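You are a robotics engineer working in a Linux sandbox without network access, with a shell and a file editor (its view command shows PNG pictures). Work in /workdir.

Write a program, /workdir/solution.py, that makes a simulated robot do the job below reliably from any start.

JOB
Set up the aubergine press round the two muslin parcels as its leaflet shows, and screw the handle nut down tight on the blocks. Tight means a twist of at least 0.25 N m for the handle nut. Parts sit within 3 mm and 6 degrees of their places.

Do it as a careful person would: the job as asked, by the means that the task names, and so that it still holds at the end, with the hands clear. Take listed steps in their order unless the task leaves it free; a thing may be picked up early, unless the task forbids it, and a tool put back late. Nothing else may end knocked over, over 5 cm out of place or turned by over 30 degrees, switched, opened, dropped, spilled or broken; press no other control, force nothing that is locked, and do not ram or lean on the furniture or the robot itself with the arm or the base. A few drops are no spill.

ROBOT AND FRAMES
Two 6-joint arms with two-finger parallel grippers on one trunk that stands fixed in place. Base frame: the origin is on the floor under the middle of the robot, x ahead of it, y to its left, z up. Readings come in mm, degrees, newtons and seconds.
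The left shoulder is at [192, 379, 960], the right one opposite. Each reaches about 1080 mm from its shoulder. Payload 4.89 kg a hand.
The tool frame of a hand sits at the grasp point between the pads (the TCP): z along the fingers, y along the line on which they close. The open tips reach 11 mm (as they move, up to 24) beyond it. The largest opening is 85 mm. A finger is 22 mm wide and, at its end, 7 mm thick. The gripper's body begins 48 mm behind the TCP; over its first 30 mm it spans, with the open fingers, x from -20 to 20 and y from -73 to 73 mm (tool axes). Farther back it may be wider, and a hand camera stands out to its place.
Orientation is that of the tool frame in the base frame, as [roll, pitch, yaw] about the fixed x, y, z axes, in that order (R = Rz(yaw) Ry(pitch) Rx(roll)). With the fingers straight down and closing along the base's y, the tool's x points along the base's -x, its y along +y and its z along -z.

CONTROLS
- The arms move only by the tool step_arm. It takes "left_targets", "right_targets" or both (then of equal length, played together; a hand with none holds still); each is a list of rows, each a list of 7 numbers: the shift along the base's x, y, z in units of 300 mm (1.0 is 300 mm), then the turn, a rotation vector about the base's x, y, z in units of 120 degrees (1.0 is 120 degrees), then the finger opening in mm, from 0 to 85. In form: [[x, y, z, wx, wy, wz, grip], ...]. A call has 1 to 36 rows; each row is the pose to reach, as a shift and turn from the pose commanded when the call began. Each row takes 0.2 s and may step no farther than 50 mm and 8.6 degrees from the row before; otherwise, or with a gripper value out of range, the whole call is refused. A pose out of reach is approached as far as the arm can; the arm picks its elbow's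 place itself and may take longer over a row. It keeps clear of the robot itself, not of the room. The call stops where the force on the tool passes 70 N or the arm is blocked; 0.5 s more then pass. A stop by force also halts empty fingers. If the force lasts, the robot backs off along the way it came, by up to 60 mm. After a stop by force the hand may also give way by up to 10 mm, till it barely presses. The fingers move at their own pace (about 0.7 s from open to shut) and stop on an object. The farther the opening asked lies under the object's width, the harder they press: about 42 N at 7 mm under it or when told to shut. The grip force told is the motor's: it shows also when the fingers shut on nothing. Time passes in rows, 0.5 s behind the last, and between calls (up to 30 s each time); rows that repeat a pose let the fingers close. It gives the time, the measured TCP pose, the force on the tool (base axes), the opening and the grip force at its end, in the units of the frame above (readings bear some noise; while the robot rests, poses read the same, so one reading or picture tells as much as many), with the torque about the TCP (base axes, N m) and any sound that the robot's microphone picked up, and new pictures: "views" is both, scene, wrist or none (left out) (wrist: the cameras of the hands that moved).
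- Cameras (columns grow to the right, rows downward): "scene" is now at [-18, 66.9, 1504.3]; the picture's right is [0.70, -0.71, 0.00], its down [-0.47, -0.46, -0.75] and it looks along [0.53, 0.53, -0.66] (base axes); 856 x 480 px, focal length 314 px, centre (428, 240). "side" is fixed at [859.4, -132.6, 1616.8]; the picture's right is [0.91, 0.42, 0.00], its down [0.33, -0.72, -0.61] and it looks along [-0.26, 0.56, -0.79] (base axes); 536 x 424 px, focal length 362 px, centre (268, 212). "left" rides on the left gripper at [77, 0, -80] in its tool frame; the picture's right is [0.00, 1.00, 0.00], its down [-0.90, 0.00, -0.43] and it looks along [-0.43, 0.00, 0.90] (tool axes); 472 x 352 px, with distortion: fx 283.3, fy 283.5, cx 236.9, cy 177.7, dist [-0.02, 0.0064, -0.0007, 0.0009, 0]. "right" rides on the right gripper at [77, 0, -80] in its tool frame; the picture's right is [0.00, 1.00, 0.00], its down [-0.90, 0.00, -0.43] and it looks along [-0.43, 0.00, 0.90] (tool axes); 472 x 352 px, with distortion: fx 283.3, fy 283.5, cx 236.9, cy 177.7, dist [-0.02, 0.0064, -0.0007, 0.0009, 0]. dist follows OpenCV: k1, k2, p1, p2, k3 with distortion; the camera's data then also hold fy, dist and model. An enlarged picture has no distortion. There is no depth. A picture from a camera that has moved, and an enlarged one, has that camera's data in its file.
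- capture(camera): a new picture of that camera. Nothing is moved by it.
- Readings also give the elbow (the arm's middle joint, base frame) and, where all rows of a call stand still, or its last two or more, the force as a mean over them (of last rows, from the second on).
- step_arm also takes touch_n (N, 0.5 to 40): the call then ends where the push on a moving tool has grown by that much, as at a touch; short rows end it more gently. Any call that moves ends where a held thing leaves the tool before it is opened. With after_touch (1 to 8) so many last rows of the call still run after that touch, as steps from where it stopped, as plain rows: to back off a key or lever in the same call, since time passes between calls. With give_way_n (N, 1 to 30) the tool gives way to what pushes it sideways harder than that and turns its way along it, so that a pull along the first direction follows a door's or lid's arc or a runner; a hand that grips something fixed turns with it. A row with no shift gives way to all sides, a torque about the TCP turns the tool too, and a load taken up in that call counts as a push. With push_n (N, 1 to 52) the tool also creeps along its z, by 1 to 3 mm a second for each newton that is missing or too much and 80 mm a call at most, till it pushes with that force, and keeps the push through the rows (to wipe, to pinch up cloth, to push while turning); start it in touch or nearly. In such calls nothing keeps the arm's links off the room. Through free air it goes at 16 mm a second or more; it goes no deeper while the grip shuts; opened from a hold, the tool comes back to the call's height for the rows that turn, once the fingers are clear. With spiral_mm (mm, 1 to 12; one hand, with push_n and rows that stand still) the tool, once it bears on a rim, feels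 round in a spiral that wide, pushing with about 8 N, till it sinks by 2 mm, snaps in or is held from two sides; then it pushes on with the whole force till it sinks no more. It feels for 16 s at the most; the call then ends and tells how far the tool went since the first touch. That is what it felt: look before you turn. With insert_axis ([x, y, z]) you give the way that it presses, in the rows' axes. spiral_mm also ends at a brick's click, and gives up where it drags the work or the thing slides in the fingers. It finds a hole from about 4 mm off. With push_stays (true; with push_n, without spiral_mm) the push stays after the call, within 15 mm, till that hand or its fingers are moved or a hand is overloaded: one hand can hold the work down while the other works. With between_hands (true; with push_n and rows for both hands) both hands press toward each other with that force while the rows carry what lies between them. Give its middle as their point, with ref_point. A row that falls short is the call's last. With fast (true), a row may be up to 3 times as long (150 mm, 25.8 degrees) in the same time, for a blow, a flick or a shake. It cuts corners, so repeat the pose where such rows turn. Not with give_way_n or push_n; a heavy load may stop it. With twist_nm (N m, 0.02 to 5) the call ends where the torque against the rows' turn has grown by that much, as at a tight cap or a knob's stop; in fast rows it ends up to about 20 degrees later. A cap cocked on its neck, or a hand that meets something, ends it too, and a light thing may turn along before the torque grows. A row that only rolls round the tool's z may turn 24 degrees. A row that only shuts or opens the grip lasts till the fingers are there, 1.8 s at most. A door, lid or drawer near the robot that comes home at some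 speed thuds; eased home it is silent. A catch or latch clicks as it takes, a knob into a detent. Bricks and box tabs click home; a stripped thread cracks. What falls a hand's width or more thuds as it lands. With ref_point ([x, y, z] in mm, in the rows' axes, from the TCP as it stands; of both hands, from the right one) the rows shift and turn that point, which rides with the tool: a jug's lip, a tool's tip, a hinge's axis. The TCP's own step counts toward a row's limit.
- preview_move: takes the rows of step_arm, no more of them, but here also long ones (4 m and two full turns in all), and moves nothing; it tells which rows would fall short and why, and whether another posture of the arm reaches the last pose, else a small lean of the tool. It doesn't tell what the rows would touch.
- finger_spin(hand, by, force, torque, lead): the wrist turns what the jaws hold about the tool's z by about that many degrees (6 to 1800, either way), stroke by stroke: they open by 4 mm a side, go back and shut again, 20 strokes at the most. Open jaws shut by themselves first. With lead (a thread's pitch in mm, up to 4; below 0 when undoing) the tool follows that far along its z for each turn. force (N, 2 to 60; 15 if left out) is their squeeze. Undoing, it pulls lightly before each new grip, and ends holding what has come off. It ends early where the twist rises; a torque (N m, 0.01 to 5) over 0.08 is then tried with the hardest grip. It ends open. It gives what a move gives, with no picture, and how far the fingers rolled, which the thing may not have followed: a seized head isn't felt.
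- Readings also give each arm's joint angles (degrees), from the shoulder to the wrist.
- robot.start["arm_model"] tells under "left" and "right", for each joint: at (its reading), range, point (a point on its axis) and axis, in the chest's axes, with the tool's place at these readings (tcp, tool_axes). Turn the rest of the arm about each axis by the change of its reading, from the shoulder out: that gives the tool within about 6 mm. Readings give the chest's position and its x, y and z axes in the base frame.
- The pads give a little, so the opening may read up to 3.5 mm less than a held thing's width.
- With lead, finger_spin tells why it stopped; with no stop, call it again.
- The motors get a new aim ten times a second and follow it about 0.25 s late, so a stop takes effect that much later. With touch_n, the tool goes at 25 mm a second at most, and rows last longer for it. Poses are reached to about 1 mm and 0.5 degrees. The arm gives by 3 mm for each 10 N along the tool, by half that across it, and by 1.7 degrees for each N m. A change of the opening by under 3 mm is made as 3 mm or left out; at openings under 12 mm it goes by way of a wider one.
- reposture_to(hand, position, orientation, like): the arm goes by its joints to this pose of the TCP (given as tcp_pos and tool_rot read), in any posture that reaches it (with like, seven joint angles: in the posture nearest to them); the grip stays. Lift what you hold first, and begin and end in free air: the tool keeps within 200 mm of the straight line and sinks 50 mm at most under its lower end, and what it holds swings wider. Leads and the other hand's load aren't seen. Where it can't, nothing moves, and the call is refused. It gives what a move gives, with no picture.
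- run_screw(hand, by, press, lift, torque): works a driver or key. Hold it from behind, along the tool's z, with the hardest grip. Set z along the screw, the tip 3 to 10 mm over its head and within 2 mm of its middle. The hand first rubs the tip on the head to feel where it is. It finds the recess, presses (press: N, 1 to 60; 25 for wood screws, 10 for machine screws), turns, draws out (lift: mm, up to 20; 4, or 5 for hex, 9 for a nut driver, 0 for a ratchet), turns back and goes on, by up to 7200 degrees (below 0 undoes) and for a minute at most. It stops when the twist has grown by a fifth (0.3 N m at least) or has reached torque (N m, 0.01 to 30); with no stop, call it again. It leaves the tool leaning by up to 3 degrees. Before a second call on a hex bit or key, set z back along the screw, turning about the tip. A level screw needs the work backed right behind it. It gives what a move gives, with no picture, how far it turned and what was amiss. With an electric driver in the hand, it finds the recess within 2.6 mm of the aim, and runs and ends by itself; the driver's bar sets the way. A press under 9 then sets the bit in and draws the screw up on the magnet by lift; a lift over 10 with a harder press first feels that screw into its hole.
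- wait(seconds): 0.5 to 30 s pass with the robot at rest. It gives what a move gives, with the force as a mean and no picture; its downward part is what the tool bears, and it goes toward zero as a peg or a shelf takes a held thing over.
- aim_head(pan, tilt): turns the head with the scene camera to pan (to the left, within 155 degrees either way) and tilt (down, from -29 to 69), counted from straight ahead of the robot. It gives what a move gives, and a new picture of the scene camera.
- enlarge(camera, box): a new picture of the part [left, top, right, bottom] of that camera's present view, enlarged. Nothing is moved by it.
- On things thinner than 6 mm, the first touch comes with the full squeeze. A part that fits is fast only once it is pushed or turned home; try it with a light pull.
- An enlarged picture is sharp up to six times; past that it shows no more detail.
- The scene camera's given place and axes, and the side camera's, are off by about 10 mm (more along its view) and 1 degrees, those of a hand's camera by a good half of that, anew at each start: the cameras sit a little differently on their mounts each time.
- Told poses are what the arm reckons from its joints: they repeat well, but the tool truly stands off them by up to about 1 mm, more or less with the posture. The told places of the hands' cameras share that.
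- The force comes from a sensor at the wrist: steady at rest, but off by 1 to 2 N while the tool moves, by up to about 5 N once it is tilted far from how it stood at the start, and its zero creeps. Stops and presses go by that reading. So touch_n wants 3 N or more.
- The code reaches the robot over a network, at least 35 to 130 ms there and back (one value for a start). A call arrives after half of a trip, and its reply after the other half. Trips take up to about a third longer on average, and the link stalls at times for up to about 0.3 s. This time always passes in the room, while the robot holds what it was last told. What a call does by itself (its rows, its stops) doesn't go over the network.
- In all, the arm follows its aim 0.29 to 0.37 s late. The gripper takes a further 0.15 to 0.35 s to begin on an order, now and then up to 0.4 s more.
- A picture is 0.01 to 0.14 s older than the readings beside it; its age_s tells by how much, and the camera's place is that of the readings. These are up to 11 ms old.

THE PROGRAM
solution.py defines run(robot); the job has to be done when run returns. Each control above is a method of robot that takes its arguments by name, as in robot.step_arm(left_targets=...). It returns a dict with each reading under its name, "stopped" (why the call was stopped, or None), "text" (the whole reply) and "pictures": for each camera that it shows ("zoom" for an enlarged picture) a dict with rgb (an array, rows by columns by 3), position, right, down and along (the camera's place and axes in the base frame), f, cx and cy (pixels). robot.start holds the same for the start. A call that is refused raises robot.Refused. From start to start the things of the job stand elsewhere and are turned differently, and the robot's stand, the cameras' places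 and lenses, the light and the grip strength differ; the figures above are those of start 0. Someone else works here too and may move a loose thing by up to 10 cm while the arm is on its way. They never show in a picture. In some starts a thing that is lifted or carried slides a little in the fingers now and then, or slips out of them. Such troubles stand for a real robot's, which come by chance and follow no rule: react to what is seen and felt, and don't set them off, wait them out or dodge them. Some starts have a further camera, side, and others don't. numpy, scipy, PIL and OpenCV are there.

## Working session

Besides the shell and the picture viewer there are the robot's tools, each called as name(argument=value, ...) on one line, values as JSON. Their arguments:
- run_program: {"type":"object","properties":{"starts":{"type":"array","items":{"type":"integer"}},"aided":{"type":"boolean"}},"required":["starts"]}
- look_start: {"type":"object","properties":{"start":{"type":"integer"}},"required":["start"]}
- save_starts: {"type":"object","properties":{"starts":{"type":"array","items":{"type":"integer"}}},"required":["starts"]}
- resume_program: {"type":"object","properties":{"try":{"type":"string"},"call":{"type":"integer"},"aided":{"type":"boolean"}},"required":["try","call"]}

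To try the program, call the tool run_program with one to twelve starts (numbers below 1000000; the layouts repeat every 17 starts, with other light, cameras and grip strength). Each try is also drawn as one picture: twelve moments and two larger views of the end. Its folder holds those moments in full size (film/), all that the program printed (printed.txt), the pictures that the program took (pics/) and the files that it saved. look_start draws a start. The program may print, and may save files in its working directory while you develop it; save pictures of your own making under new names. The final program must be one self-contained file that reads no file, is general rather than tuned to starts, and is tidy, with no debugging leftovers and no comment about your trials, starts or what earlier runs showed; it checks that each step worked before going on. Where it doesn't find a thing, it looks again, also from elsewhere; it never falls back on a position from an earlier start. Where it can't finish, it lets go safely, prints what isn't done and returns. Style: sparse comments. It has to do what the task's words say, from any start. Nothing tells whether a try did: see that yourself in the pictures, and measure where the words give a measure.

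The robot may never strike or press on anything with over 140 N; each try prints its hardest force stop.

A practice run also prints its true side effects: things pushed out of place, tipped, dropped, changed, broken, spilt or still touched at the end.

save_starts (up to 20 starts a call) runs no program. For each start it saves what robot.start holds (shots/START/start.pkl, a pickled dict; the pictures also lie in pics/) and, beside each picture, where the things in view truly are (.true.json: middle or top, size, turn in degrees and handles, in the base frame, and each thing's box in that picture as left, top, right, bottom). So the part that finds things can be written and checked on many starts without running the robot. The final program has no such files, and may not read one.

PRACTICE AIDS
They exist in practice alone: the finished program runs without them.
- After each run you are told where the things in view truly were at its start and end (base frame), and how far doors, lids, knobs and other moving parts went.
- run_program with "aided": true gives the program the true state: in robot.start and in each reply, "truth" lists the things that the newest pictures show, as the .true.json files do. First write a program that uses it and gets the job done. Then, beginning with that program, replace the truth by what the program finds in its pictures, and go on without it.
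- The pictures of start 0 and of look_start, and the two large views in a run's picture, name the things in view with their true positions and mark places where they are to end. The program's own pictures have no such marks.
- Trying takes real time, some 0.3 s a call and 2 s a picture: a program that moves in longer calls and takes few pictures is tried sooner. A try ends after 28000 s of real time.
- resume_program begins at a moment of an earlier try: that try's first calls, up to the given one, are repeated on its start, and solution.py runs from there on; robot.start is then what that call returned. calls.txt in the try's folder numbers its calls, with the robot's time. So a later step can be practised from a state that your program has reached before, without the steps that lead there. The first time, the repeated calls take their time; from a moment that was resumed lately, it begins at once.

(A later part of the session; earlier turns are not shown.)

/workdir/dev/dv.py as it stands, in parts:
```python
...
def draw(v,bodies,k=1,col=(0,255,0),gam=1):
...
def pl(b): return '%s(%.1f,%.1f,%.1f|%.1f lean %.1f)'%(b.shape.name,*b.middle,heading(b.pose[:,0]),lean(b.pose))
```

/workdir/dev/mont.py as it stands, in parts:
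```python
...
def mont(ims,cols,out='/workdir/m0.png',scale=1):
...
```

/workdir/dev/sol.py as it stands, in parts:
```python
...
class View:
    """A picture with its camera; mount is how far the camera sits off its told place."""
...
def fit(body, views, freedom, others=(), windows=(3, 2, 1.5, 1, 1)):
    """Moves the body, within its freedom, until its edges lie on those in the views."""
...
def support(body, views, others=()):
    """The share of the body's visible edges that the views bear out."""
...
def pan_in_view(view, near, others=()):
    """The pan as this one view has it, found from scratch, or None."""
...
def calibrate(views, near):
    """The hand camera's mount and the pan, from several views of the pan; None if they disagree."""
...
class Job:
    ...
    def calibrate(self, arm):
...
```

```bash
cd /workdir; ls; ls src dev runs; wc -l src/* dev/*; cat src/a_shapes.py
```

```text
dev
k0.py
m0.png
m1.png
pics
runs
shots
solution.py
src
start0
tr.py
dev:
P16.pkl
P16b.pkl
P16c.pkl
build.sh
c16.pkl
dv.py
g1.py
g2.py
g3.py
g4.py
g5.py
g6.py
g7.py
mont.py
rec.py
sol.py
t1.py
t2.py
v0.py
x0.py
x1.py

runs:
002_start0
003_start6
004_start16
005_start16
006_start0
006_start7
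007_start0
007_start7

src:
a_shapes.py
b_vision.py
d_arm.py
f_job.py
  252 src/a_shapes.py
  224 src/b_vision.py
  161 src/d_arm.py
   61 src/f_job.py
    8 dev/P16.pkl
   10 dev/P16b.pkl
   18 dev/P16c.pkl
    3 dev/build.sh
    1 dev/c16.pkl
   15 dev/dv.py
   19 dev/g1.py
   33 dev/g2.py
   14 dev/g3.py
   19 dev/g4.py
   35 dev/g5.py
   29 dev/g6.py
   20 dev/g7.py
   10 dev/mont.py
   19 dev/rec.py
  698 dev/sol.py
   12 dev/t1.py
    8 dev/t2.py
   67 dev/v0.py
   47 dev/x0.py
   20 dev/x1.py
 1803 total
"""Sets up the aubergine press in the leaflet's order and tightens its handle nut.

Lengths are in mm, angles in degrees, poses are 4x4 matrices in the base frame.
"""
from collections import namedtuple
from functools import lru_cache
from itertools import combinations, product

import cv2
import numpy as np
from numpy.linalg import inv, norm
from scipy.optimize import least_squares
from scipy.spatial import ConvexHull
from scipy.spatial.transform import Rotation

TABLE, TRAY = 740.0, 745.0
HANDS = ("left", "right")
UP = np.array([0.0, 0.0, 1.0])


class Trouble(Exception):
    """A step went wrong; it may be tried again."""


# ---------------------------------------------------------------- poses

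def shift(x=0.0, y=0.0, z=0.0):
    pose = np.eye(4)
    pose[:3, 3] = x, y, z
    return pose


def turn(x=0.0, y=0.0, z=0.0):
    pose = np.eye(4)
    pose[:3, :3] = Rotation.from_rotvec([x, y, z], degrees=True).as_matrix()
    return pose


def at(x, y, z, yaw=0.0):
    return shift(x, y, z) @ turn(z=yaw)


def twist(six):
    return shift(*six[:3]) @ turn(*six[3:])


def untwist(pose):
    return np.r_[pose[:3, 3], Rotation.from_matrix(pose[:3, :3]).as_rotvec(degrees=True)]


def apply(pose, points):
    return np.asarray(points, float) @ pose[:3, :3].T + pose[:3, 3]


def raised(pose, height):
    return shift(z=height) @ pose


def wrap(angle, period=360.0):
    return (angle + period / 2) % period - period / 2


def heading(vector):
    return np.degrees(np.arctan2(vector[1], vector[0]))


def lean(pose):
    return np.degrees(np.arccos(min(1.0, abs(pose[2, 2]))))


DOWN = turn(y=180)


# ---------------------------------------------------------------- shapes

def line(a, b, faces=(UP, UP), smooth=False, step=3.0):
    """Edge samples; a row holds point, tangent, both face normals and a flag for rounded edges."""
    a, b = np.array(a, float), np.array(b, float)
    count = int(np.clip(round(norm(b - a) / step), 1, 24))
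    points = a + np.outer((np.arange(count) + 0.5) / count, b - a)
    return np.c_[points, np.tile(np.r_[(b - a) / norm(b - a), faces[0], faces[1], smooth], (count, 1))]


def arc(radius, count=24, start=0.0, end=360.0):
    angles = np.radians(np.linspace(start, end, count, endpoint=end - start < 360))
    return radius * np.c_[np.cos(angles), np.sin(angles)]


def rectangle(x0, x1, y0, y1):
    return np.array([(x0, y0), (x1, y0), (x1, y1), (x0, y1)], float)


def outline(corners, z):
    return np.vstack([line((*a, z), (*b, z)) for a, b in zip(corners, np.roll(corners, -1, 0))])


def circle(radius, z):
    count = int(np.clip(2 * radius, 16, 96))
    return outline(arc(radius / np.cos(np.pi / count), count), z)


def prism(corners, z0, z1):
    return np.array([(x, y, z) for x, y in corners for z in (z0, z1)])


def box(x0, x1, y0, y1, z0, z1):
    return prism(rectangle(x0, x1, y0, y1), z0, z1)


def segment(radius, flat, trim=0.0):
    """A disc's part beyond y = flat, with its two tips cut off by trim."""
    start = np.degrees(np.arcsin(flat / radius)) + trim
    corners = arc(radius, 17, start, 180 - start)
    return np.vstack([corners, [(x, flat) for x in corners[[-1, 0], 0]]]) if trim else corners


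def moved_edges(pose, edges):
    vectors = edges[:, 3:12].reshape(-1, 3, 3) @ pose[:3, :3].T
    return np.c_[apply(pose, edges[:, :3]), vectors.reshape(-1, 9), edges[:, 12]]


def convex(points):
    """Face planes and edge samples of the points' convex hull."""
    hull = ConvexHull(points)
    edges = []
    for i, neighbours in enumerate(hull.neighbors):
        for k, j in enumerate(neighbours):
            faces = hull.equations[[i, j], :3]
            if j > i and faces[0] @ faces[1] < 0.9999:
                a, b = points[np.delete(hull.simplices[i], k)]
                edges.append(line(a, b, faces, faces[0] @ faces[1] > 0.75))
    return np.unique(hull.equations.round(4) + 0.0, axis=0), np.vstack(edges)


class Shape:
    """A union of convex pieces, with the edges that a camera can find on it."""

    def __init__(self, name, pieces, edges=None, marks=()):
        planes, own = zip(*map(convex, pieces))
        self.name = name
        self.planes = np.vstack(planes)
        self.first = np.cumsum([0] + [len(p) for p in planes[:-1]])
        self.corners = np.vstack(pieces)
        self.points = np.vstack([self.corners] + [e[:, :3] for e in own])
        self.edges = np.vstack([*(own if edges is None else edges), *marks])
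        self.middle = (self.corners.min(0) + self.corners.max(0)) / 2
        self.radius = norm(self.corners - self.middle, axis=1).max()

    def distance(self, points):
        heights = points @ self.planes[:, :3].T + self.planes[:, 3]
        return np.maximum.reduceat(heights, self.first, axis=1).min(1)

    def hides(self, points, eye):
        near = points @ self.planes[:, :3].T + self.planes[:, 3] + 0.25
        rate = self.planes[:, :3] @ eye + self.planes[:, 3] + 0.25 - near + 1e-9
        cross = -near / rate
        enter = np.maximum.reduceat(np.where(rate < 0, cross, 0), self.first, axis=1)
        leave = np.minimum.reduceat(np.where(rate > 0, cross, 1), self.first, axis=1)
        return (np.maximum(enter, 0) < np.minimum(leave, 1)).any(1)


class Body:
    def __init__(self, shape, pose):
        self.shape, self.pose = shape, pose

    @property
    def middle(self):
        return apply(self.pose, self.shape.middle)

    @property
    def heights(self):
        z = apply(self.pose, self.shape.corners)[:, 2]
        return z.min(), z.max()

    def distance(self, points):
        return self.shape.distance(apply(inv(self.pose), points))

    def gap(self, other, limit=30.0):
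        """A lower bound of the distance between two bodies, at most limit."""
        gap = limit
        if norm(self.middle - other.middle) < self.shape.radius + other.shape.radius + limit:
            for a, b in ((self, other), (other, self)):
                points = apply(inv(a.pose) @ b.pose, b.shape.points)
                low, high = a.shape.corners.min(0) - limit, a.shape.corners.max(0) + limit
                points = points[((points > low) & (points < high)).all(1)]
                if len(points):
                    gap = min(gap, a.shape.distance(points).min())
        return gap


# Heights over the pan's foot, and the radii of the slots and of the blocks' seats.
SLOT_FLOOR, PLATFORM, SPINDLE_TOP = 11.5, 25.5, 146.0
SLOT_RADIUS, SEAT_OFFSET, PITCH = 54.25, 17.6, 3.0


def pan_shape():
    spindle = prism(arc(5.9), PLATFORM, SPINDLE_TOP - 1)
    slot = np.vstack([outline(rectangle(47.6, 60.9, -16.7, 16.7), PLATFORM),
                      line((64.3, -16.7, PLATFORM), (64.3, 16.7, PLATFORM)),
                      line((64.3, 16.7, PLATFORM), (57.3, 33.7, PLATFORM))])
    rod = convex(spindle)[1]
    edges = [moved_edges(turn(z=a), slot) for a in range(0, 360, 45)]
    edges += [circle(86.3, 26.8), rod[(rod[:, 12] > 0) & (rod[:, 2] > 40)]]
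    edges += [line((-45, y, PLATFORM + 7), (45, y, PLATFORM + 7)) for y in (-2.9, 2.9)]
    return Shape("pan", [prism(arc(86.5), 0, PLATFORM), box(-45, 45, -3, 3, PLATFORM, PLATFORM + 7),
                         spindle, box(-11, 11, -103, -86, 16, PLATFORM)], edges)


def hoop_shape():
    pieces = [prism(np.vstack([arc(52, 2, a, a + 22.5), arc(67, 3, a, a + 22.5)]), 0, 19)
              for a in np.arange(0, 360, 22.5)]
    return Shape("hoop", pieces, [circle(67, 19), circle(52, 19)])


def nut_shape():
    ball = np.vstack([prism(arc(7.5 * np.cos(a), 12), -7.5 * np.sin(a), 7.5 * np.sin(a)) for a in (0.3, 0.8, 1.3)])
    bar = apply(shift(z=26) @ turn(y=90), prism(arc(5, 16), -43, 43))
    flange = np.vstack([prism(arc(28, 32), 0, 3), prism(arc(14, 32), 0, 8)])
    hub = prism(arc(14, 32), 0, 36.5)
    return Shape("handle nut", [hub, flange, bar, ball + (48, 0, 26), ball + (-48, 0, 26)], marks=[circle(6.1, 36.5)])


PAN, HOOP, NUT = pan_shape(), hoop_shape(), nut_shape()
STAVE = Shape("stave", [box(-16, 16, -6, 6, 0, 100)])
BLOCK = Shape("block", [box(-10, 10, -36, 36, 0, 24)])
PARCEL = Shape("parcel", [prism(segment(43.7, 7.7), 0, 52)], [convex(prism(segment(43.2, 8.3, 6), 1, 51))[1]])
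BOARD = Shape("half board", [prism(segment(45.6, 7.6), 0, 9.5), box(-32, 32, 18.6, 30.6, 9.5, 22)]
              + [box(a, b, 18.6, 30.6, 22, 26) for a, b in ((-32, -29), (-6.2, 6.2), (29, 32))])
LEAFLET = Shape("leaflet", [np.array([(x, y, z) for x in (-215, 215) for y, z in ((0, 0), (150, 262), (190, 0))], float)])


def tip_reach(opening):
    """How far the fingertips stand beyond the TCP."""
    return 11 + 0.925 * (np.sqrt(57.15 ** 2 - (opening / 2 - 4.9) ** 2) - 43.05)


@lru_cache(maxsize=None)
def gripper(opening):
    half, tip = opening / 2, tip_reach(opening)
    knee = 68 + 0.06 * opening
    links = [(11, rectangle(half, half + 6.7, tip - 37.5, tip)),
             (8, rectangle(half + 6.5, half + 12.5, tip - 40, tip - 6)),
             (13.5, np.array([(1.5, -38), (13, -38), (30, -46), (33, -52), (24, -58), (1.5, -48)]) + (half, tip)),
             (15, [(half + 33, tip - 50), (half + 20, tip - 56), (38, -95), (knee, -68 - opening / 4), (knee, -100)]),
             (19.5, [(half + 2, tip - 41), (half + 14, tip - 41), (half + 14, tip - 49), (7, -77), (19, -77)])]
    pieces = [np.array([(x, side * y, z) for x in (-width, width) for y, z in corners], float)
              for side in (-1, 1) for width, corners in links]
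    pieces += [box(-20, 20, -40, 40, -98, -48), prism(arc(44, 8), -200, -95),
               box(-60, -36, -20, 20, -122, -78), box(60, 104, -18, 18, -113, -70)]
    shape = Shape("gripper", pieces)
    shape.fingers = Shape("fingers", pieces[:11])
    return shape
```

```bash
cd /workdir; cat src/b_vision.py
```

```text
# ---------------------------------------------------------------- pictures

CAMERA = shift(77, 0, -80) @ turn(y=-25.5) @ turn(z=90)
HAND_PICTURE, HAND_FOCAL = np.array([472, 352]), 283.0


def camera_pose(picture):
    axes = np.array([picture["right"], picture["down"], picture["along"]]).T
    pose = shift(*picture["position"])
    pose[:3, :3] = Rotation.from_matrix(axes).as_matrix()
    return pose


def sample(image, pixels):
    flat = pixels.reshape(-1, pixels.shape[-2], 2).astype(np.float32)
    values = cv2.remap(image, flat, None, cv2.INTER_LINEAR, borderMode=cv2.BORDER_REPLICATE)
    return values.reshape(pixels.shape[:-1] + image.shape[2:])


class View:
    """A picture with its camera; mount is how far the camera sits off its told place."""

    def __init__(self, picture, mount=np.eye(4), opening=None):
        rgb = picture["rgb"]
        self.f, self.centre = picture["f"], np.array([picture["cx"], picture["cy"]]) - 0.5
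        if "dist" in picture:
            ideal = np.array([[self.f, 0, self.centre[0]], [0, self.f, self.centre[1]], [0, 0, 1]])
            lens = ideal.copy()
            lens[1, 1] = picture["fy"]
            rgb = cv2.undistort(rgb, lens, np.array(picture["dist"], float), None, ideal)
        self.rgb = cv2.GaussianBlur(rgb.astype(np.float32), (0, 0), 0.7)
        self.tone = 100 * np.sqrt(self.rgb / 255)
        self.size = np.array(rgb.shape[1::-1])
        self.told = camera_pose(picture)
        self.pose = self.told @ mount
        self.tool = self.told @ inv(CAMERA)
        self.screens = [] if opening is None else [Body(gripper(round(opening)).fingers, self.tool)]

    def project(self, points):
        local = apply(inv(self.pose), points)
        depth = np.maximum(local[..., 2], 1.0)
        return local[..., :2] / depth[..., None] * self.f + self.centre, depth

    def shows(self, points, bodies=()):
        pixels, _ = self.project(points)
        seen = ((pixels > 4) & (pixels < self.size - 5)).all(1)
        eye = self.pose[:3, 3]
        for body in [*bodies, *self.screens]:
            rays = points - eye
            off = norm(np.cross(rays, body.middle - eye), axis=1) / norm(rays, axis=1)
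            close = seen & (off < body.shape.radius)
            if close.any():
                local = inv(body.pose)
                seen[close] = ~body.shape.hides(apply(local, points[close]), apply(local, eye))
        return seen


def find_edges(view, body, others, window):
    """Looks across each visible edge of the body for the picture's edge.

    Gives the offsets in mm, their derivatives by the body's twist, and the contrasts.
    """
    edges = moved_edges(body.pose, body.shape.edges)
    eye = view.pose[:3, 3]
    sight = eye - edges[:, :3]
    a, b = (edges[:, 6:9] * sight).sum(1) > 0, (edges[:, 9:12] * sight).sum(1) > 0
    across = np.cross(sight, edges[:, 3:6])
    keep = np.where(edges[:, 12] > 0, a != b, a | b) & (norm(across, axis=1) > 0.2 * norm(sight, axis=1))
    keep[keep] = view.shows(edges[keep, :3], [body, *others])
    if not keep.any():
        return np.zeros(0), np.zeros((0, 6)), np.zeros(0)
    points, across = edges[keep, :3], across[keep] / norm(across[keep], axis=1)[:, None]
    pixels, depth = view.project(points)
    along = view.project(points + edges[keep, 3:6])[0] - pixels
    along /= norm(along, axis=1)[:, None]
    normal = along[:, ::-1] * (-1, 1)
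    scale = ((view.project(points + across)[0] - pixels) * normal).sum(1)
    reach = max(1.5, window * view.f / np.median(depth))
    steps = np.arange(-np.ceil(reach) - 1, np.ceil(reach) + 1.1, 0.5)
    comb = pixels[:, None] + steps[None, :, None] * normal[:, None]
    profile = sum(sample(view.tone, comb + k * along[:, None]) for k in (-2, 0, 2)) / 3
    slope = norm(profile[:, 2:] - profile[:, :-2], axis=2)
    left, middle, right = slope[:, :-2], slope[:, 1:-1], slope[:, 2:]
    merit = ((middle > left) & (middle >= right)) * np.sqrt(middle) * np.exp(-(steps[2:-2] / reach) ** 2)
    best = np.arange(len(points)), merit.argmax(1)
    fine = (left - right)[best] / np.minimum((left - 2 * middle + right)[best], -1e-6)
    offsets = (steps[2:-2][best[1]] + 0.25 * np.clip(fine, -1, 1)) / scale
    local = across @ body.pose[:3, :3]
    jacobian = np.c_[local, np.radians(np.cross(body.shape.edges[keep, :3], local))]
    return offsets, jacobian, middle[best] * (merit[best] > 0)


def normal_equations(view, body, others, window):
    offsets, jacobian, contrast = find_edges(view, body, others, window)
    weights = np.clip(contrast / 4, 0, 1) ** 2 / (1 + (2.5 * offsets / window) ** 2) ** 2
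    return jacobian.T * weights @ jacobian, jacobian.T * weights @ offsets


def on_level(body, spread=20.0, yaw=20.0, height=0.02):
    """How far a body may be off when it rests on a level surface, as a matrix of twists."""
    return np.kron(np.eye(2), body.pose[:3, :3].T) @ np.diag([spread, spread, height, 0.002, 0.002, yaw])


def fit(body, views, freedom, others=(), windows=(3, 2, 1.5, 1, 1)):
    """Moves the body, within its freedom, until its edges lie on those in the views."""
    start, x = body.pose, np.zeros(freedom.shape[1])
    for window in np.repeat(windows, 2):
        matrix, vector = map(sum, zip(*(normal_equations(v, body, others, window) for v in views)))
        x += np.linalg.solve(freedom.T @ matrix @ freedom + np.eye(len(x)), freedom.T @ vector - x)
        body.pose = start @ twist(freedom @ x)


def support(body, views, others=()):
    """The share of the body's visible edges that the views bear out."""
    hits = total = 0
    for view in views:
        offsets, _, contrast = find_edges(view, body, others, 2.5)
        slack = max(0.7, 0.7 * norm(body.middle - view.pose[:3, 3]) / view.f)
        hits += (np.clip(contrast / 3, 0, 1) * (abs(offsets) < slack)).sum()
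        total += len(offsets)
    return hits / max(total, 30)


def ground(centre, half, step, z):
    axis = np.arange(-half, half + step / 2, step)
    x, y = np.meshgrid(axis + centre[0], axis + centre[1])
    return np.dstack([x, y, np.full_like(x, z)])


def colours(view, points):
    """Hue, saturation and value at the points' places in the view; all zero outside it."""
    pixels, _ = view.project(points)
    hsv = cv2.cvtColor(sample(view.rgb, pixels).reshape(-1, 1, 3) / 255, cv2.COLOR_RGB2HSV)
    inside = ((pixels >= 0) & (pixels <= view.size - 1)).all(-1)
    hue, saturation, value = np.moveaxis(hsv.reshape(points.shape) * inside[..., None], -1, 0)
    return wrap(hue), saturation, value


def is_red(view, points):
    hue, saturation, _ = colours(view, points)
    return (abs(hue + 5) < 15) & (saturation > 0.22)


def spot_pan(view, centre, half):
    """The middle of the best red disc of the pan's size, or None."""
    step = max(1.5, half / 250)
    grid = ground(centre, half, step, TABLE + PLATFORM)
    radius = norm(ground((0, 0), 110, step, 0), axis=2)
    disc, ring = radius < 86, (radius > 88) & (radius < 110)
    kernel = (disc / disc.sum() - ring / ring.sum()).astype(np.float32)
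    score = cv2.filter2D(is_red(view, grid).astype(np.float32), -1, kernel, borderType=cv2.BORDER_CONSTANT)
    return grid.reshape(-1, 3)[score.argmax(), :2] if score.max() > 0.5 else None


def spot_leaflet(view, pan):
    """The leaflet: a sheet, paler than what lies round it, that leans back behind the pan."""
    def rim(margin):
        points = [(x, -margin) for x in np.linspace(-195, 195, 14)]
        points += [(side * (210 + margin), s) for side in (-1, 1) for s in np.linspace(20, 280, 7)]
        return [(x, 0.5 * s, 0.866 * s) for x, s in points]
    best, found = 0.45, None
    for yaw in heading(pan) - 90 + np.arange(-42, 43, 2):
        places = apply(at(*pan, TABLE, yaw), ground((0, 260), 180, 5, 0).reshape(-1, 3))
        inner, outer = (sample(view.rgb[..., 0], view.project(places[:, None] + apply(turn(z=yaw), rim(m)))[0])
                        for m in (-8, 8))
        score = np.tanh(4 * np.log((inner + 5) / (outer + 5))).mean(1)
        if score.max() > best:
            best, found = score.max(), Body(LEAFLET, at(*places[score.argmax()], yaw))
    return found


def spout_yaw(pan, views):
    """The pan's yaw among the eight that its slots allow: the one with red at the spout's place."""
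    spout = box(-6, 6, -99, -92, 22, 23)
    poses = [pan.pose @ turn(z=a) for a in range(0, 360, 45)]
    red = [sum(is_red(v, apply(p, spout)).mean() for v in views) for p in poses]
    return poses[int(np.argmax(red))]


def pan_in_view(view, near, others=()):
    """The pan as this one view has it, found from scratch, or None."""
    centre = spot_pan(view, near, 170)
    if centre is None:
        return None
    tries = [Body(PAN, at(*centre, TABLE, yaw)) for yaw in range(0, 45, 5)]
    for pan in tries:
        fit(pan, [view], on_level(pan, 5, 3, 8), others, (4, 2))
    pan = max(tries, key=lambda p: support(p, [view], others))
    pan.pose = spout_yaw(pan, [view])
    return pan


def calibrate(views, near):
    """The hand camera's mount and the pan, from several views of the pan; None if they disagree."""
    found = []
    for view in views:
        pan = pan_in_view(view, near)
        if pan is not None:
            fit(pan, [view], np.diag([5, 5, 8, 1, 1, 2]), windows=(3, 2, 1.5, 1, 0.8))
            if support(pan, [view]) > 0.5:
                found.append((view, pan))
    if len(found) < 4:
        return None
    votes = [sum(abs(wrap(heading(p.pose[:, 0]) - heading(q.pose[:, 0]))) < 10 for _, q in found) for _, p in found]
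    first = found[int(np.argmax(votes))][1].pose
    terms = []
    for view, pan in found:
        pan.pose = pan.pose @ turn(z=45 * round(wrap(heading(first[:, 0]) - heading(pan.pose[:, 0])) / 45))
        fit(pan, [view], np.diag([2, 2, 2, 0.5, 0.5, 1]), windows=(1, 0.8))
        spread = inv(normal_equations(view, pan, (), 0.8)[0]) + np.diag([0.25, 0.25, 0.25, 0.08, 0.08, 0.08]) ** 2
        terms.append((view.told, inv(view.pose) @ pan.pose, np.linalg.cholesky(inv(spread)).T))

    def errors(x):
        pose = inv(at(x[6], x[7], TABLE, x[8]))
        return np.concatenate([w @ untwist(pose @ told @ twist(x[:6]) @ seen) for told, seen, w in terms]
                              + [x[:6] / [6, 6, 6, 0.6, 0.6, 0.6]])

    x = np.r_[np.zeros(6), first[:2, 3], heading(first[:, 0])]
    x = least_squares(errors, least_squares(errors, x).x, loss="cauchy", f_scale=2).x
    if np.median(abs(errors(x))) > 1.5:
        return None
    return twist(x[:6]), Body(PAN, at(x[6], x[7], TABLE, x[8]))
```

```bash
cd /workdir; cat src/d_arm.py src/f_job.py; cat dev/build.sh dev/rec.py dev/x1.py dev/dv.py
```

```text
# ---------------------------------------------------------------- arms

UPPER_ARM, FOREARM, WRIST_SIDE, WRIST_LINK, HAND_LENGTH = 425.0, 392.0, 134.0, 100.0, 242.0
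Posture = namedtuple("Posture", "swing bend roll wrist forearm")


def spin_and_tilt(pose):
    """Splits a tool's orientation into a spin about the vertical and a tilt from it."""
    axis = np.cross(-UP, pose[:3, 2])
    tilt = axis / max(norm(axis), 1e-9) * np.degrees(np.arctan2(norm(axis), -pose[2, 2]))
    return heading((turn(*-tilt) @ pose @ DOWN)[:, 0]), tilt


def steps_between(a, b, length, angle):
    step = untwist(inv(a) @ b)
    return max(1, int(np.ceil(max(norm(step[:3]) / length, norm(step[3:]) / angle))))


class Arm:
    def __init__(self, robot, name):
        self.robot, self.name = robot, name
        self.side = 1 if name == "left" else -1
        self.shoulder = np.add(robot.start["chest position"], robot.start["arm_model"][name]["point"][0])
        self.mount, self.calibrated = np.eye(4), False
        self.read(robot.start)
        self.opening = min(85.0, self.width)

    def read(self, reply):
        self.pose = shift(*reply[self.name + "_tcp_pos"])
        self.pose[:3, :3] = Rotation.from_euler("xyz", reply[self.name + "_tool_rot"], degrees=True).as_matrix()
        self.force = np.array(reply[self.name + "_force"])
        self.torque = np.array(reply[self.name + "_torque"])
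        self.width = reply[self.name + "_gripper_width"]
        self.squeeze = reply[self.name + "_gripper_force"]
        self.stopped = reply["stopped"]

    def posture(self, pose, bend=20.0):
        """The elbow-up posture for a tool pose, or None if it is out of reach."""
        along = pose[:3, 2]
        wrist = pose[:3, 3] - HAND_LENGTH * along
        out = wrist - self.shoulder
        if norm(out[:2]) < 330:
            return None
        swing = np.radians(heading(out)) + self.side * np.arcsin(WRIST_SIDE / norm(out[:2]))
        ahead, beside = np.array([np.cos(swing), np.sin(swing), 0]), np.array([-np.sin(swing), np.cos(swing), 0])
        link = np.cross(along, beside)
        link /= norm(link)
        span = np.hypot((out - WRIST_LINK * link) @ ahead, (out - WRIST_LINK * link)[2])
        cosine = (span ** 2 - UPPER_ARM ** 2 - FOREARM ** 2) / (2 * UPPER_ARM * FOREARM)
        roll = np.degrees(np.arctan2(np.cross(pose[:3, 0], link) @ along, -link @ pose[:3, 0]))
        if not -0.85 < cosine < np.cos(np.radians(bend)) or abs(roll) > 185 - bend:
            return None
        joint = wrist - WRIST_LINK * link
        return Posture(np.degrees(swing), np.degrees(np.arccos(cosine)), roll,
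                       wrist, joint + self.side * 127 * beside)

    def between(self, a, b, length=45.0, angle=8.0):
        """Poses from a to b, turning the way that the wrist's range allows."""
        (spin_a, tilt_a), (spin_b, tilt_b) = spin_and_tilt(a), spin_and_tilt(b)
        spin = wrap(spin_b - spin_a)
        ends = [self.posture(pose, 5.0) for pose in (a, b)]
        if all(ends):
            rough = ends[1].swing - ends[1].roll - ends[0].swing + ends[0].roll
            spin = rough + wrap(spin - rough)
        count = max(1, int(np.ceil(max(norm(b[:3, 3] - a[:3, 3]) / length,
                                       np.hypot(spin, norm(tilt_b - tilt_a)) / angle))))
        return [shift(*(a[:3, 3] + t * (b - a)[:3, 3])) @ turn(*(tilt_a + t * (tilt_b - tilt_a)))
                @ turn(z=spin_a + t * spin) @ DOWN for t in np.arange(1, count + 1) / count]

    def play(self, poses, opening=None, **options):
        """Runs through the poses, a row each, until the end or a stop."""
        self.opening = self.opening if opening is None else float(np.clip(opening, 0, 85))
        poses = list(poses)
        while poses:
            rows = []
            for pose in poses[:36]:
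                rotation = Rotation.from_matrix(pose[:3, :3] @ self.pose[:3, :3].T).as_rotvec(degrees=True)
                if rows and norm(rotation) > 170:
                    break
                rows.append([*(pose - self.pose)[:3, 3] / 300, *rotation / 120, self.opening])
            del poses[:len(rows)]
            self.read(self.robot.step_arm(**{self.name + "_targets": rows}, **options))
            if self.stopped:
                return False
        return True

    def move(self, *targets, opening=None, length=45.0, rest=1, **options):
        poses = [self.pose]
        for target in targets:
            poses += self.between(poses[-1], target, length)
        return self.play(poses[1:] + poses[-1:] * rest, opening, **options)

    def grip(self, opening):
        self.play([self.pose] * 3, opening)

    def look(self, points=None):
        """A view from the hand's camera, enlarged to fit the points."""
        if points is None:
            picture = self.robot.capture(camera=self.name)["pictures"][self.name]
        else:
            local = apply(inv(self.pose @ CAMERA @ self.mount), points)
            pixels = local[:, :2] / np.maximum(local[:, 2:], 1) * HAND_FOCAL + HAND_PICTURE / 2
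            low, high = np.clip(pixels.min(0) - 12, 0, HAND_PICTURE), np.clip(pixels.max(0) + 12, 0, HAND_PICTURE)
            half = HAND_PICTURE / 2 * np.clip(((high - low) / HAND_PICTURE).max(), 0.22, 0.98)
            middle = np.clip((low + high) / 2, half, HAND_PICTURE - half)
            picture = self.robot.enlarge(camera=self.name, box=np.r_[middle - half, middle + half].tolist())["pictures"]["zoom"]
        view = View(picture, self.mount, self.width)
        self.pose = view.tool
        return view

    def clearance(self, pose, obstacles, opening=None, limit=30.0):
        """The free space round the hand and the wrist; negative where they would hit or fall short."""
        posture = self.posture(pose, 12.0)
        if posture is None:
            return -100.0
        hand = Body(gripper(round(self.opening if opening is None else opening)), pose)
        joints = np.array([posture.wrist, posture.forearm, (posture.wrist + posture.forearm) / 2])
        gaps = [limit, apply(pose, hand.shape.corners)[:, 2].min() - TABLE, joints[:, 2].min() - 70 - TABLE]
        for body in obstacles:
            gaps += [hand.gap(body, limit), body.distance(joints).min() - 70]
        return min(gaps)

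    def viewpoints(self, target, distance, obstacles, aim=(0, 0)):
        """All free tool poses that have the target at that distance, aim degrees off the picture's middle."""
        poses = []
        for yaw, pitch in product(range(0, 360, 20), (-40, -25, -10, 5, 20, 35)):
            attitude = turn(z=yaw) @ turn(y=pitch) @ DOWN
            sight = apply(attitude @ CAMERA @ turn(*aim), (0, 0, distance))
            pose = shift(*(target - sight)) @ attitude
            high = apply(pose, gripper(85).corners)[:, 2].min() > TABLE + 135
            if high and self.posture(pose, 28.0) and self.clearance(pose, obstacles, 85) >= 25:
                poses.append(pose)
        return poses

    def route(self, target, obstacles, load=None):
        """Waypoints of a free way to the target: up, across and down. load is a body in the tool's frame."""
        def room(pose):
            gap = self.clearance(pose, obstacles, limit=16.0)
            if load is not None:
                gap = min([gap] + [Body(load.shape, pose @ load.pose).gap(b, 16.0) for b in obstacles])
            return gap
        needed = min(15.0, room(self.pose) - 1, room(target) - 1)
        top = max(self.pose[2, 3], target[2, 3])
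        for height, pull in product((None, top, top + 40, top + 90, top + 160), (0.0, 0.08, 0.2)):
            ways = [] if height is None else [raised(p, height - p[2, 3]) for p in (self.pose, target)]
            ends = ways or [self.pose, target]
            if pull:
                across = self.between(*ends, length=20.0, angle=4.0)
                inward = [across[len(across) * k // 4] for k in (1, 2, 3)]
                ways[1:1] = [shift(*pull * (self.shoulder - p[:3, 3])[:2]) @ p for p in inward]
            stops = [self.pose, *ways, target]
            if all(room(p) >= needed for a, b in zip(stops, stops[1:]) for p in self.between(a, b, 18.0, 8.0)):
                return stops[1:]
        raise Trouble(f"the {self.name} arm has no free way")

    def travel(self, target, obstacles, load=None, opening=None):
        self.move(*self.route(target, obstacles, load), opening=opening, rest=2)
        if self.stopped or norm((self.pose - target)[:3, 3]) > 6:
            raise Trouble(f"the {self.name} arm didn't arrive ({self.stopped})")


# ---------------------------------------------------------------- the job

class Job:
    def __init__(self, robot):
        self.robot = robot
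        self.arms = [Arm(robot, name) for name in HANDS]
        self.pan = self.leaflet = None
        self.loose, self.built = [], []

    def bodies(self, *without):
        return [b for b in (self.pan, self.leaflet, *self.loose, *self.built) if b is not None and b not in without]

    def park(self, arm):
        """Draws an arm back toward its shoulder, on its own side of the pan."""
        bearing = np.clip(heading(self.pan.middle - arm.shoulder) + 32 * arm.side, -25, 25)
        place = shift(*arm.shoulder[:2]) @ turn(z=bearing) @ shift(470, 0, 1080)
        if norm((place - arm.pose)[:3, 3]) > 30:
            arm.travel(place @ DOWN, self.bodies())

    def employ(self, arm):
        for other in self.arms:
            if other is not arm:
                self.park(other)

    def find_press(self):
        view = View(self.robot.start["pictures"]["scene"])
        centre = spot_pan(view, (750, 0), 750)
        self.pan = Body(PAN, at(*centre, TABLE))
        self.leaflet = spot_leaflet(view, centre)

    def calibrate(self, arm):
        self.employ(arm)
        plan = [(250, (0, 0)), (330, (10, 22)), (330, (10, -22)), (250, (0, 0)), (380, (-14, 0)), (300, (14, 0))]
        poses = []
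        for distance, aim in plan:
            options = arm.viewpoints(self.pan.pose[:3, 3] + 25 * UP, distance, self.bodies(), aim)
            options = [p for p in options if (p @ CAMERA)[2, 2] < -0.72]
            if options:
                poses.append(max(options, key=lambda p: -0.01 * lean(p) + min(
                    [2.0] + [norm(p[:3, :3] - q[:3, :3]) for q in poses])))
        if len(poses) < 5:
            return False
        views = []
        for pose in sorted(poses, key=lambda p: arm.posture(p).roll):
            arm.travel(pose, self.bodies(), opening=85)
            views.append(arm.look(apply(self.pan.pose, prism(arc(115), 0, 30))))
            if len(views) == 1:
                centre = spot_pan(views[0], self.pan.pose[:2, 3], 200)
                self.move_press(at(*centre, TABLE, heading(self.pan.pose[:, 0])))
        result = calibrate(views, self.pan.pose[:2, 3])
        if result is not None:
            arm.mount, arm.calibrated = result[0], True
            self.move_press(result[1].pose)
        return arm.calibrated

    def move_press(self, pose):
        if not any(arm.calibrated for arm in self.arms):
            self.leaflet.pose = shift(*(pose - self.pan.pose)[:3, 3]) @ self.leaflet.pose
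        self.pan.pose = pose
#!/bin/bash
# build.sh [extra test file]
cd /workdir; cat src/[a-y]_*.py > dev/sol.py; cat dev/sol.py $1 > solution.py


class Rec:
    """Dev wrapper: records pictures."""
    def __init__(s,r): s.r=r; s.start=r.start; s.pics=[]; s.tag=''; s.last=r.start; s.n=0
    def __getattr__(s,k):
        f=getattr(s.r,k)
        def g(**kw):
            s.n+=1
            o=f(**kw)
            if 'left_tcp_pos' in o: s.last=o
            if k in('capture','enlarge'):
                c=kw['camera']; s.pics.append(dict(pic=list(o['pictures'].values())[0],cam=c,tag=s.tag,n=s.n,truth=o.get('truth'),w=s.last.get(c+'_gripper_width')))
            return o
        return g
    def save(s,**extra):
        import pickle; pickle.dump(dict(pics=s.pics,**extra),open('rec.pkl','wb'))
np.set_printoptions(precision=2,suppress=True,linewidth=200)
def pl(b): return '%s(%.1f,%.1f,%.1f|%.1f lean %.1f)'%(b.shape.name,*b.middle,heading(b.pose[:,0]),lean(b.pose))
def run(robot):
    import time;t0=time.time()
    R=Rec(robot); J=Job(R)
    try:
        J.find_press()
        for arm in J.arms:
            R.tag='cal'
            ok=J.calibrate(arm); print(arm.name,ok,untwist(arm.mount),J.pan.pose[:2,3],heading(J.pan.pose[:,0]),R.last['time'],time.time()-t0)
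            if not ok: continue
            frame=at(*J.pan.pose[:2,3],TABLE,heading(J.leaflet.pose[:,0]))
            for side in ((-1,1) if arm.name=='left' and J.pan.pose[1,3]>250 else (-arm.side,)):
                R.tag='survey%d'%side
                for cam in ((170,-130),(370,-60),(270,110)):
                    tgt=apply(frame,(side*265,45 if side<0 else 10,50)); eye=apply(frame,(side*cam[0],cam[1],0))
                    o=arm.viewpoints(tgt,420,J.bodies(),(8,0))
                    p=min(o,key=lambda p:norm((p@CAMERA)[:2,3]-eye[:2])+.4*abs(arm.posture(p).roll-arm.posture(arm.pose,5).roll))
                    arm.travel(p,J.bodies()); arm.look()
    finally:
        R.save(mounts={a.name:a.mount for a in J.arms},pan=J.pan.pose,leaflet=J.leaflet.pose)
        print(time.time()-t0)
import sys,pickle,time;sys.path.insert(0,'/workdir');sys.path.insert(0,'/workdir/dev')
from sol import *
from mont import mont
from tr import truth
np.set_printoptions(precision=2,suppress=True,linewidth=200)
def draw(v,bodies,k=1,col=(0,255,0),gam=1):
    im=cv2.resize((255*(v.rgb/255)**gam).astype(np.uint8),None,fx=k,fy=k,interpolation=cv2.INTER_CUBIC)
    for b in bodies:
        e=moved_edges(b.pose,b.shape.edges);s=v.pose[:3,3]-e[:,:3]
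        a,c=(e[:,6:9]*s).sum(1)>0,(e[:,9:12]*s).sum(1)>0
        e=e[np.where(e[:,12]>0,a!=c,a|c)]
        e=e[v.shows(e[:,:3],[o for o in bodies if o.shape is not LEAFLET])]
        for u in (v.project(e[:,:3])[0]+.5)*k-.5: cv2.circle(im,(int(u[0]*16),int(u[1]*16)),9,col,-1,cv2.LINE_AA,4)
    return im
def pl(b): return '%s(%.1f,%.1f,%.1f|%.1f lean %.1f)'%(b.shape.name,*b.middle,heading(b.pose[:,0]),lean(b.pose))
```

```bash
cd /workdir; cat dev/mont.py tr.py; cat runs/007_start7/printed.txt; cat > dev/t3.py <<'E'
from dv import *
D=pickle.load(open('/workdir/runs/007_start7/rec.pkl','rb'))
P=[p for p in D['pics'] if p['tag']=='cal' and p['cam']=='left']
views=[View(p['pic'],np.eye(4),p['w']) for p in P]
near=D['pan'][:2,3]
ims=[]
for v in views:
    pan=pan_in_view(v,near)
    if pan is None: print('none'); ims.append(draw(v,[])); continue
    fit(pan,[v],np.diag([5,5,8,1,1,2]),windows=(3,2,1.5,1,.8))
    print(pl(pan),support(pan,[v]))
    ims.append(draw(v,[pan]))
mont(ims,3)
print(calibrate(views,near))
E
cd dev; python t3.py
```

```text
import numpy as np, cv2
from PIL import Image
def mont(ims,cols,out='/workdir/m0.png',scale=1):
    ims=[np.asarray(i) for i in ims]
    ims=[np.dstack([i]*3) if i.ndim==2 else i for i in ims]
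    h=max(i.shape[0] for i in ims);w=max(i.shape[1] for i in ims)
    rows=-(-len(ims)//cols);W=np.zeros((rows*h,cols*w,3),np.uint8)
    for k,i in enumerate(ims): W[k//cols*h:k//cols*h+i.shape[0],k%cols*w:k%cols*w+i.shape[1]]=i[...,:3]
    if scale!=1: W=cv2.resize(W,None,fx=scale,fy=scale,interpolation=cv2.INTER_AREA if scale<1 else cv2.INTER_CUBIC)
    Image.fromarray(W).save(out)
import json,glob,pickle,numpy as np
def truth(s):
    T={}
    for f in glob.glob(f'/workdir/shots/{s}/pics/*.true.json'):
        for t in json.load(open(f))['things']:
            T[(t['name'],tuple(t['centre']))]=t
    return sorted(T.values(),key=lambda t:t['name'])
if __name__=='__main__':
  for s in range(17):
    T=truth(s); S=pickle.load(open(f'shots/{s}/start.pkl','rb'))
    print('---',s,list(S['pictures']),'L',S['left_tcp_pos'],S['left_tool_rot'],'R',S['right_tcp_pos'],S['right_tool_rot'],S['head pan, tilt'],S['chest position'],S['pictures']['scene']['f'])
    p=[t for t in T if 'pan' in t['name']][0]
    print('pan',p['centre'],p['yaw'],p['size'],p['foot_top_z'])
    a=np.radians(p['yaw']); R=np.array([[np.cos(a),np.sin(a)],[-np.sin(a),np.cos(a)]])
    out={}
    for t in T:
        d=R@(np.array(t['centre'][:2])-p['centre'][:2])
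        out.setdefault(t['name'],[]).append('(%d,%d,%d|%d%s)'%(d[0],d[1],t['foot_top_z'][0],(t['yaw']-p['yaw']+180)%360-180,'' if t['tilt']==0 else ' tilt%d'%t['tilt']))
    for k,v in out.items():
        if 'pan' not in k: print('  ',k[-6:],' '.join(v))
left False [0. 0. 0. 0. 0. 0.] [842.5 -68. ] 0.0 22.7 20.612146139144897
right True [-4.19  1.71 -0.65  0.35 -0.47  0.05] [837.02 -72.91] -102.24568992361941 48.5 41.86693596839905
50.2016863822937
pan(832.1,-66.5,816.4|-102.2 lean 0.8) 0.579899
pan(838.9,-72.8,816.0|-104.4 lean 1.1) 0.47787106
pan(834.2,-87.8,814.1|5.5 lean 0.4) 0.49091297
pan(824.6,-79.0,810.9|-103.7 lean 0.8) 0.5412239
pan(819.4,-69.9,815.9|-105.0 lean 0.2) 0.53589755
pan(828.2,-65.6,814.1|-104.0 lean 0.8) 0.56642044
(array([[ 1.  ,  0.  ,  0.  ,  6.52],
       [-0.  ,  1.  ,  0.  , -1.75],
       [-0.  , -0.  ,  1.  ,  4.17],
       [ 0.  ,  0.  ,  0.  ,  1.  ]]), <sol.Body object at 0x7fe2a05b2c30>)
```

View /workdir/m0.png

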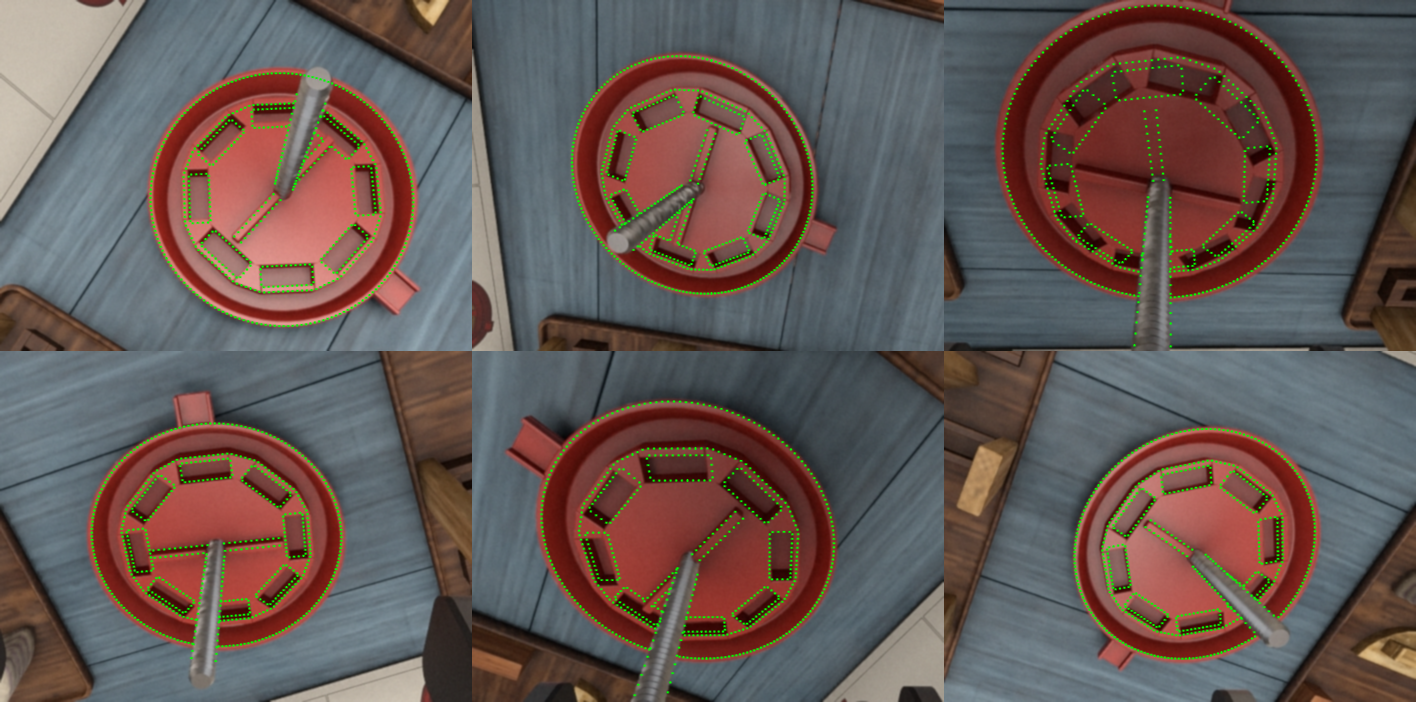

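```bash
cd /workdir; sed -i 's/            if not ok: continue/            if not ok and arm.name=="right" and J.pan.pose[1,3]>250: continue/' dev/x1.py; dev/build.sh "dev/rec.py dev/x1.py"; grep -n "not ok" solution.py
```

```text
726:            if not ok and arm.name=="right" and J.pan.pose[1,3]>250: continue
```

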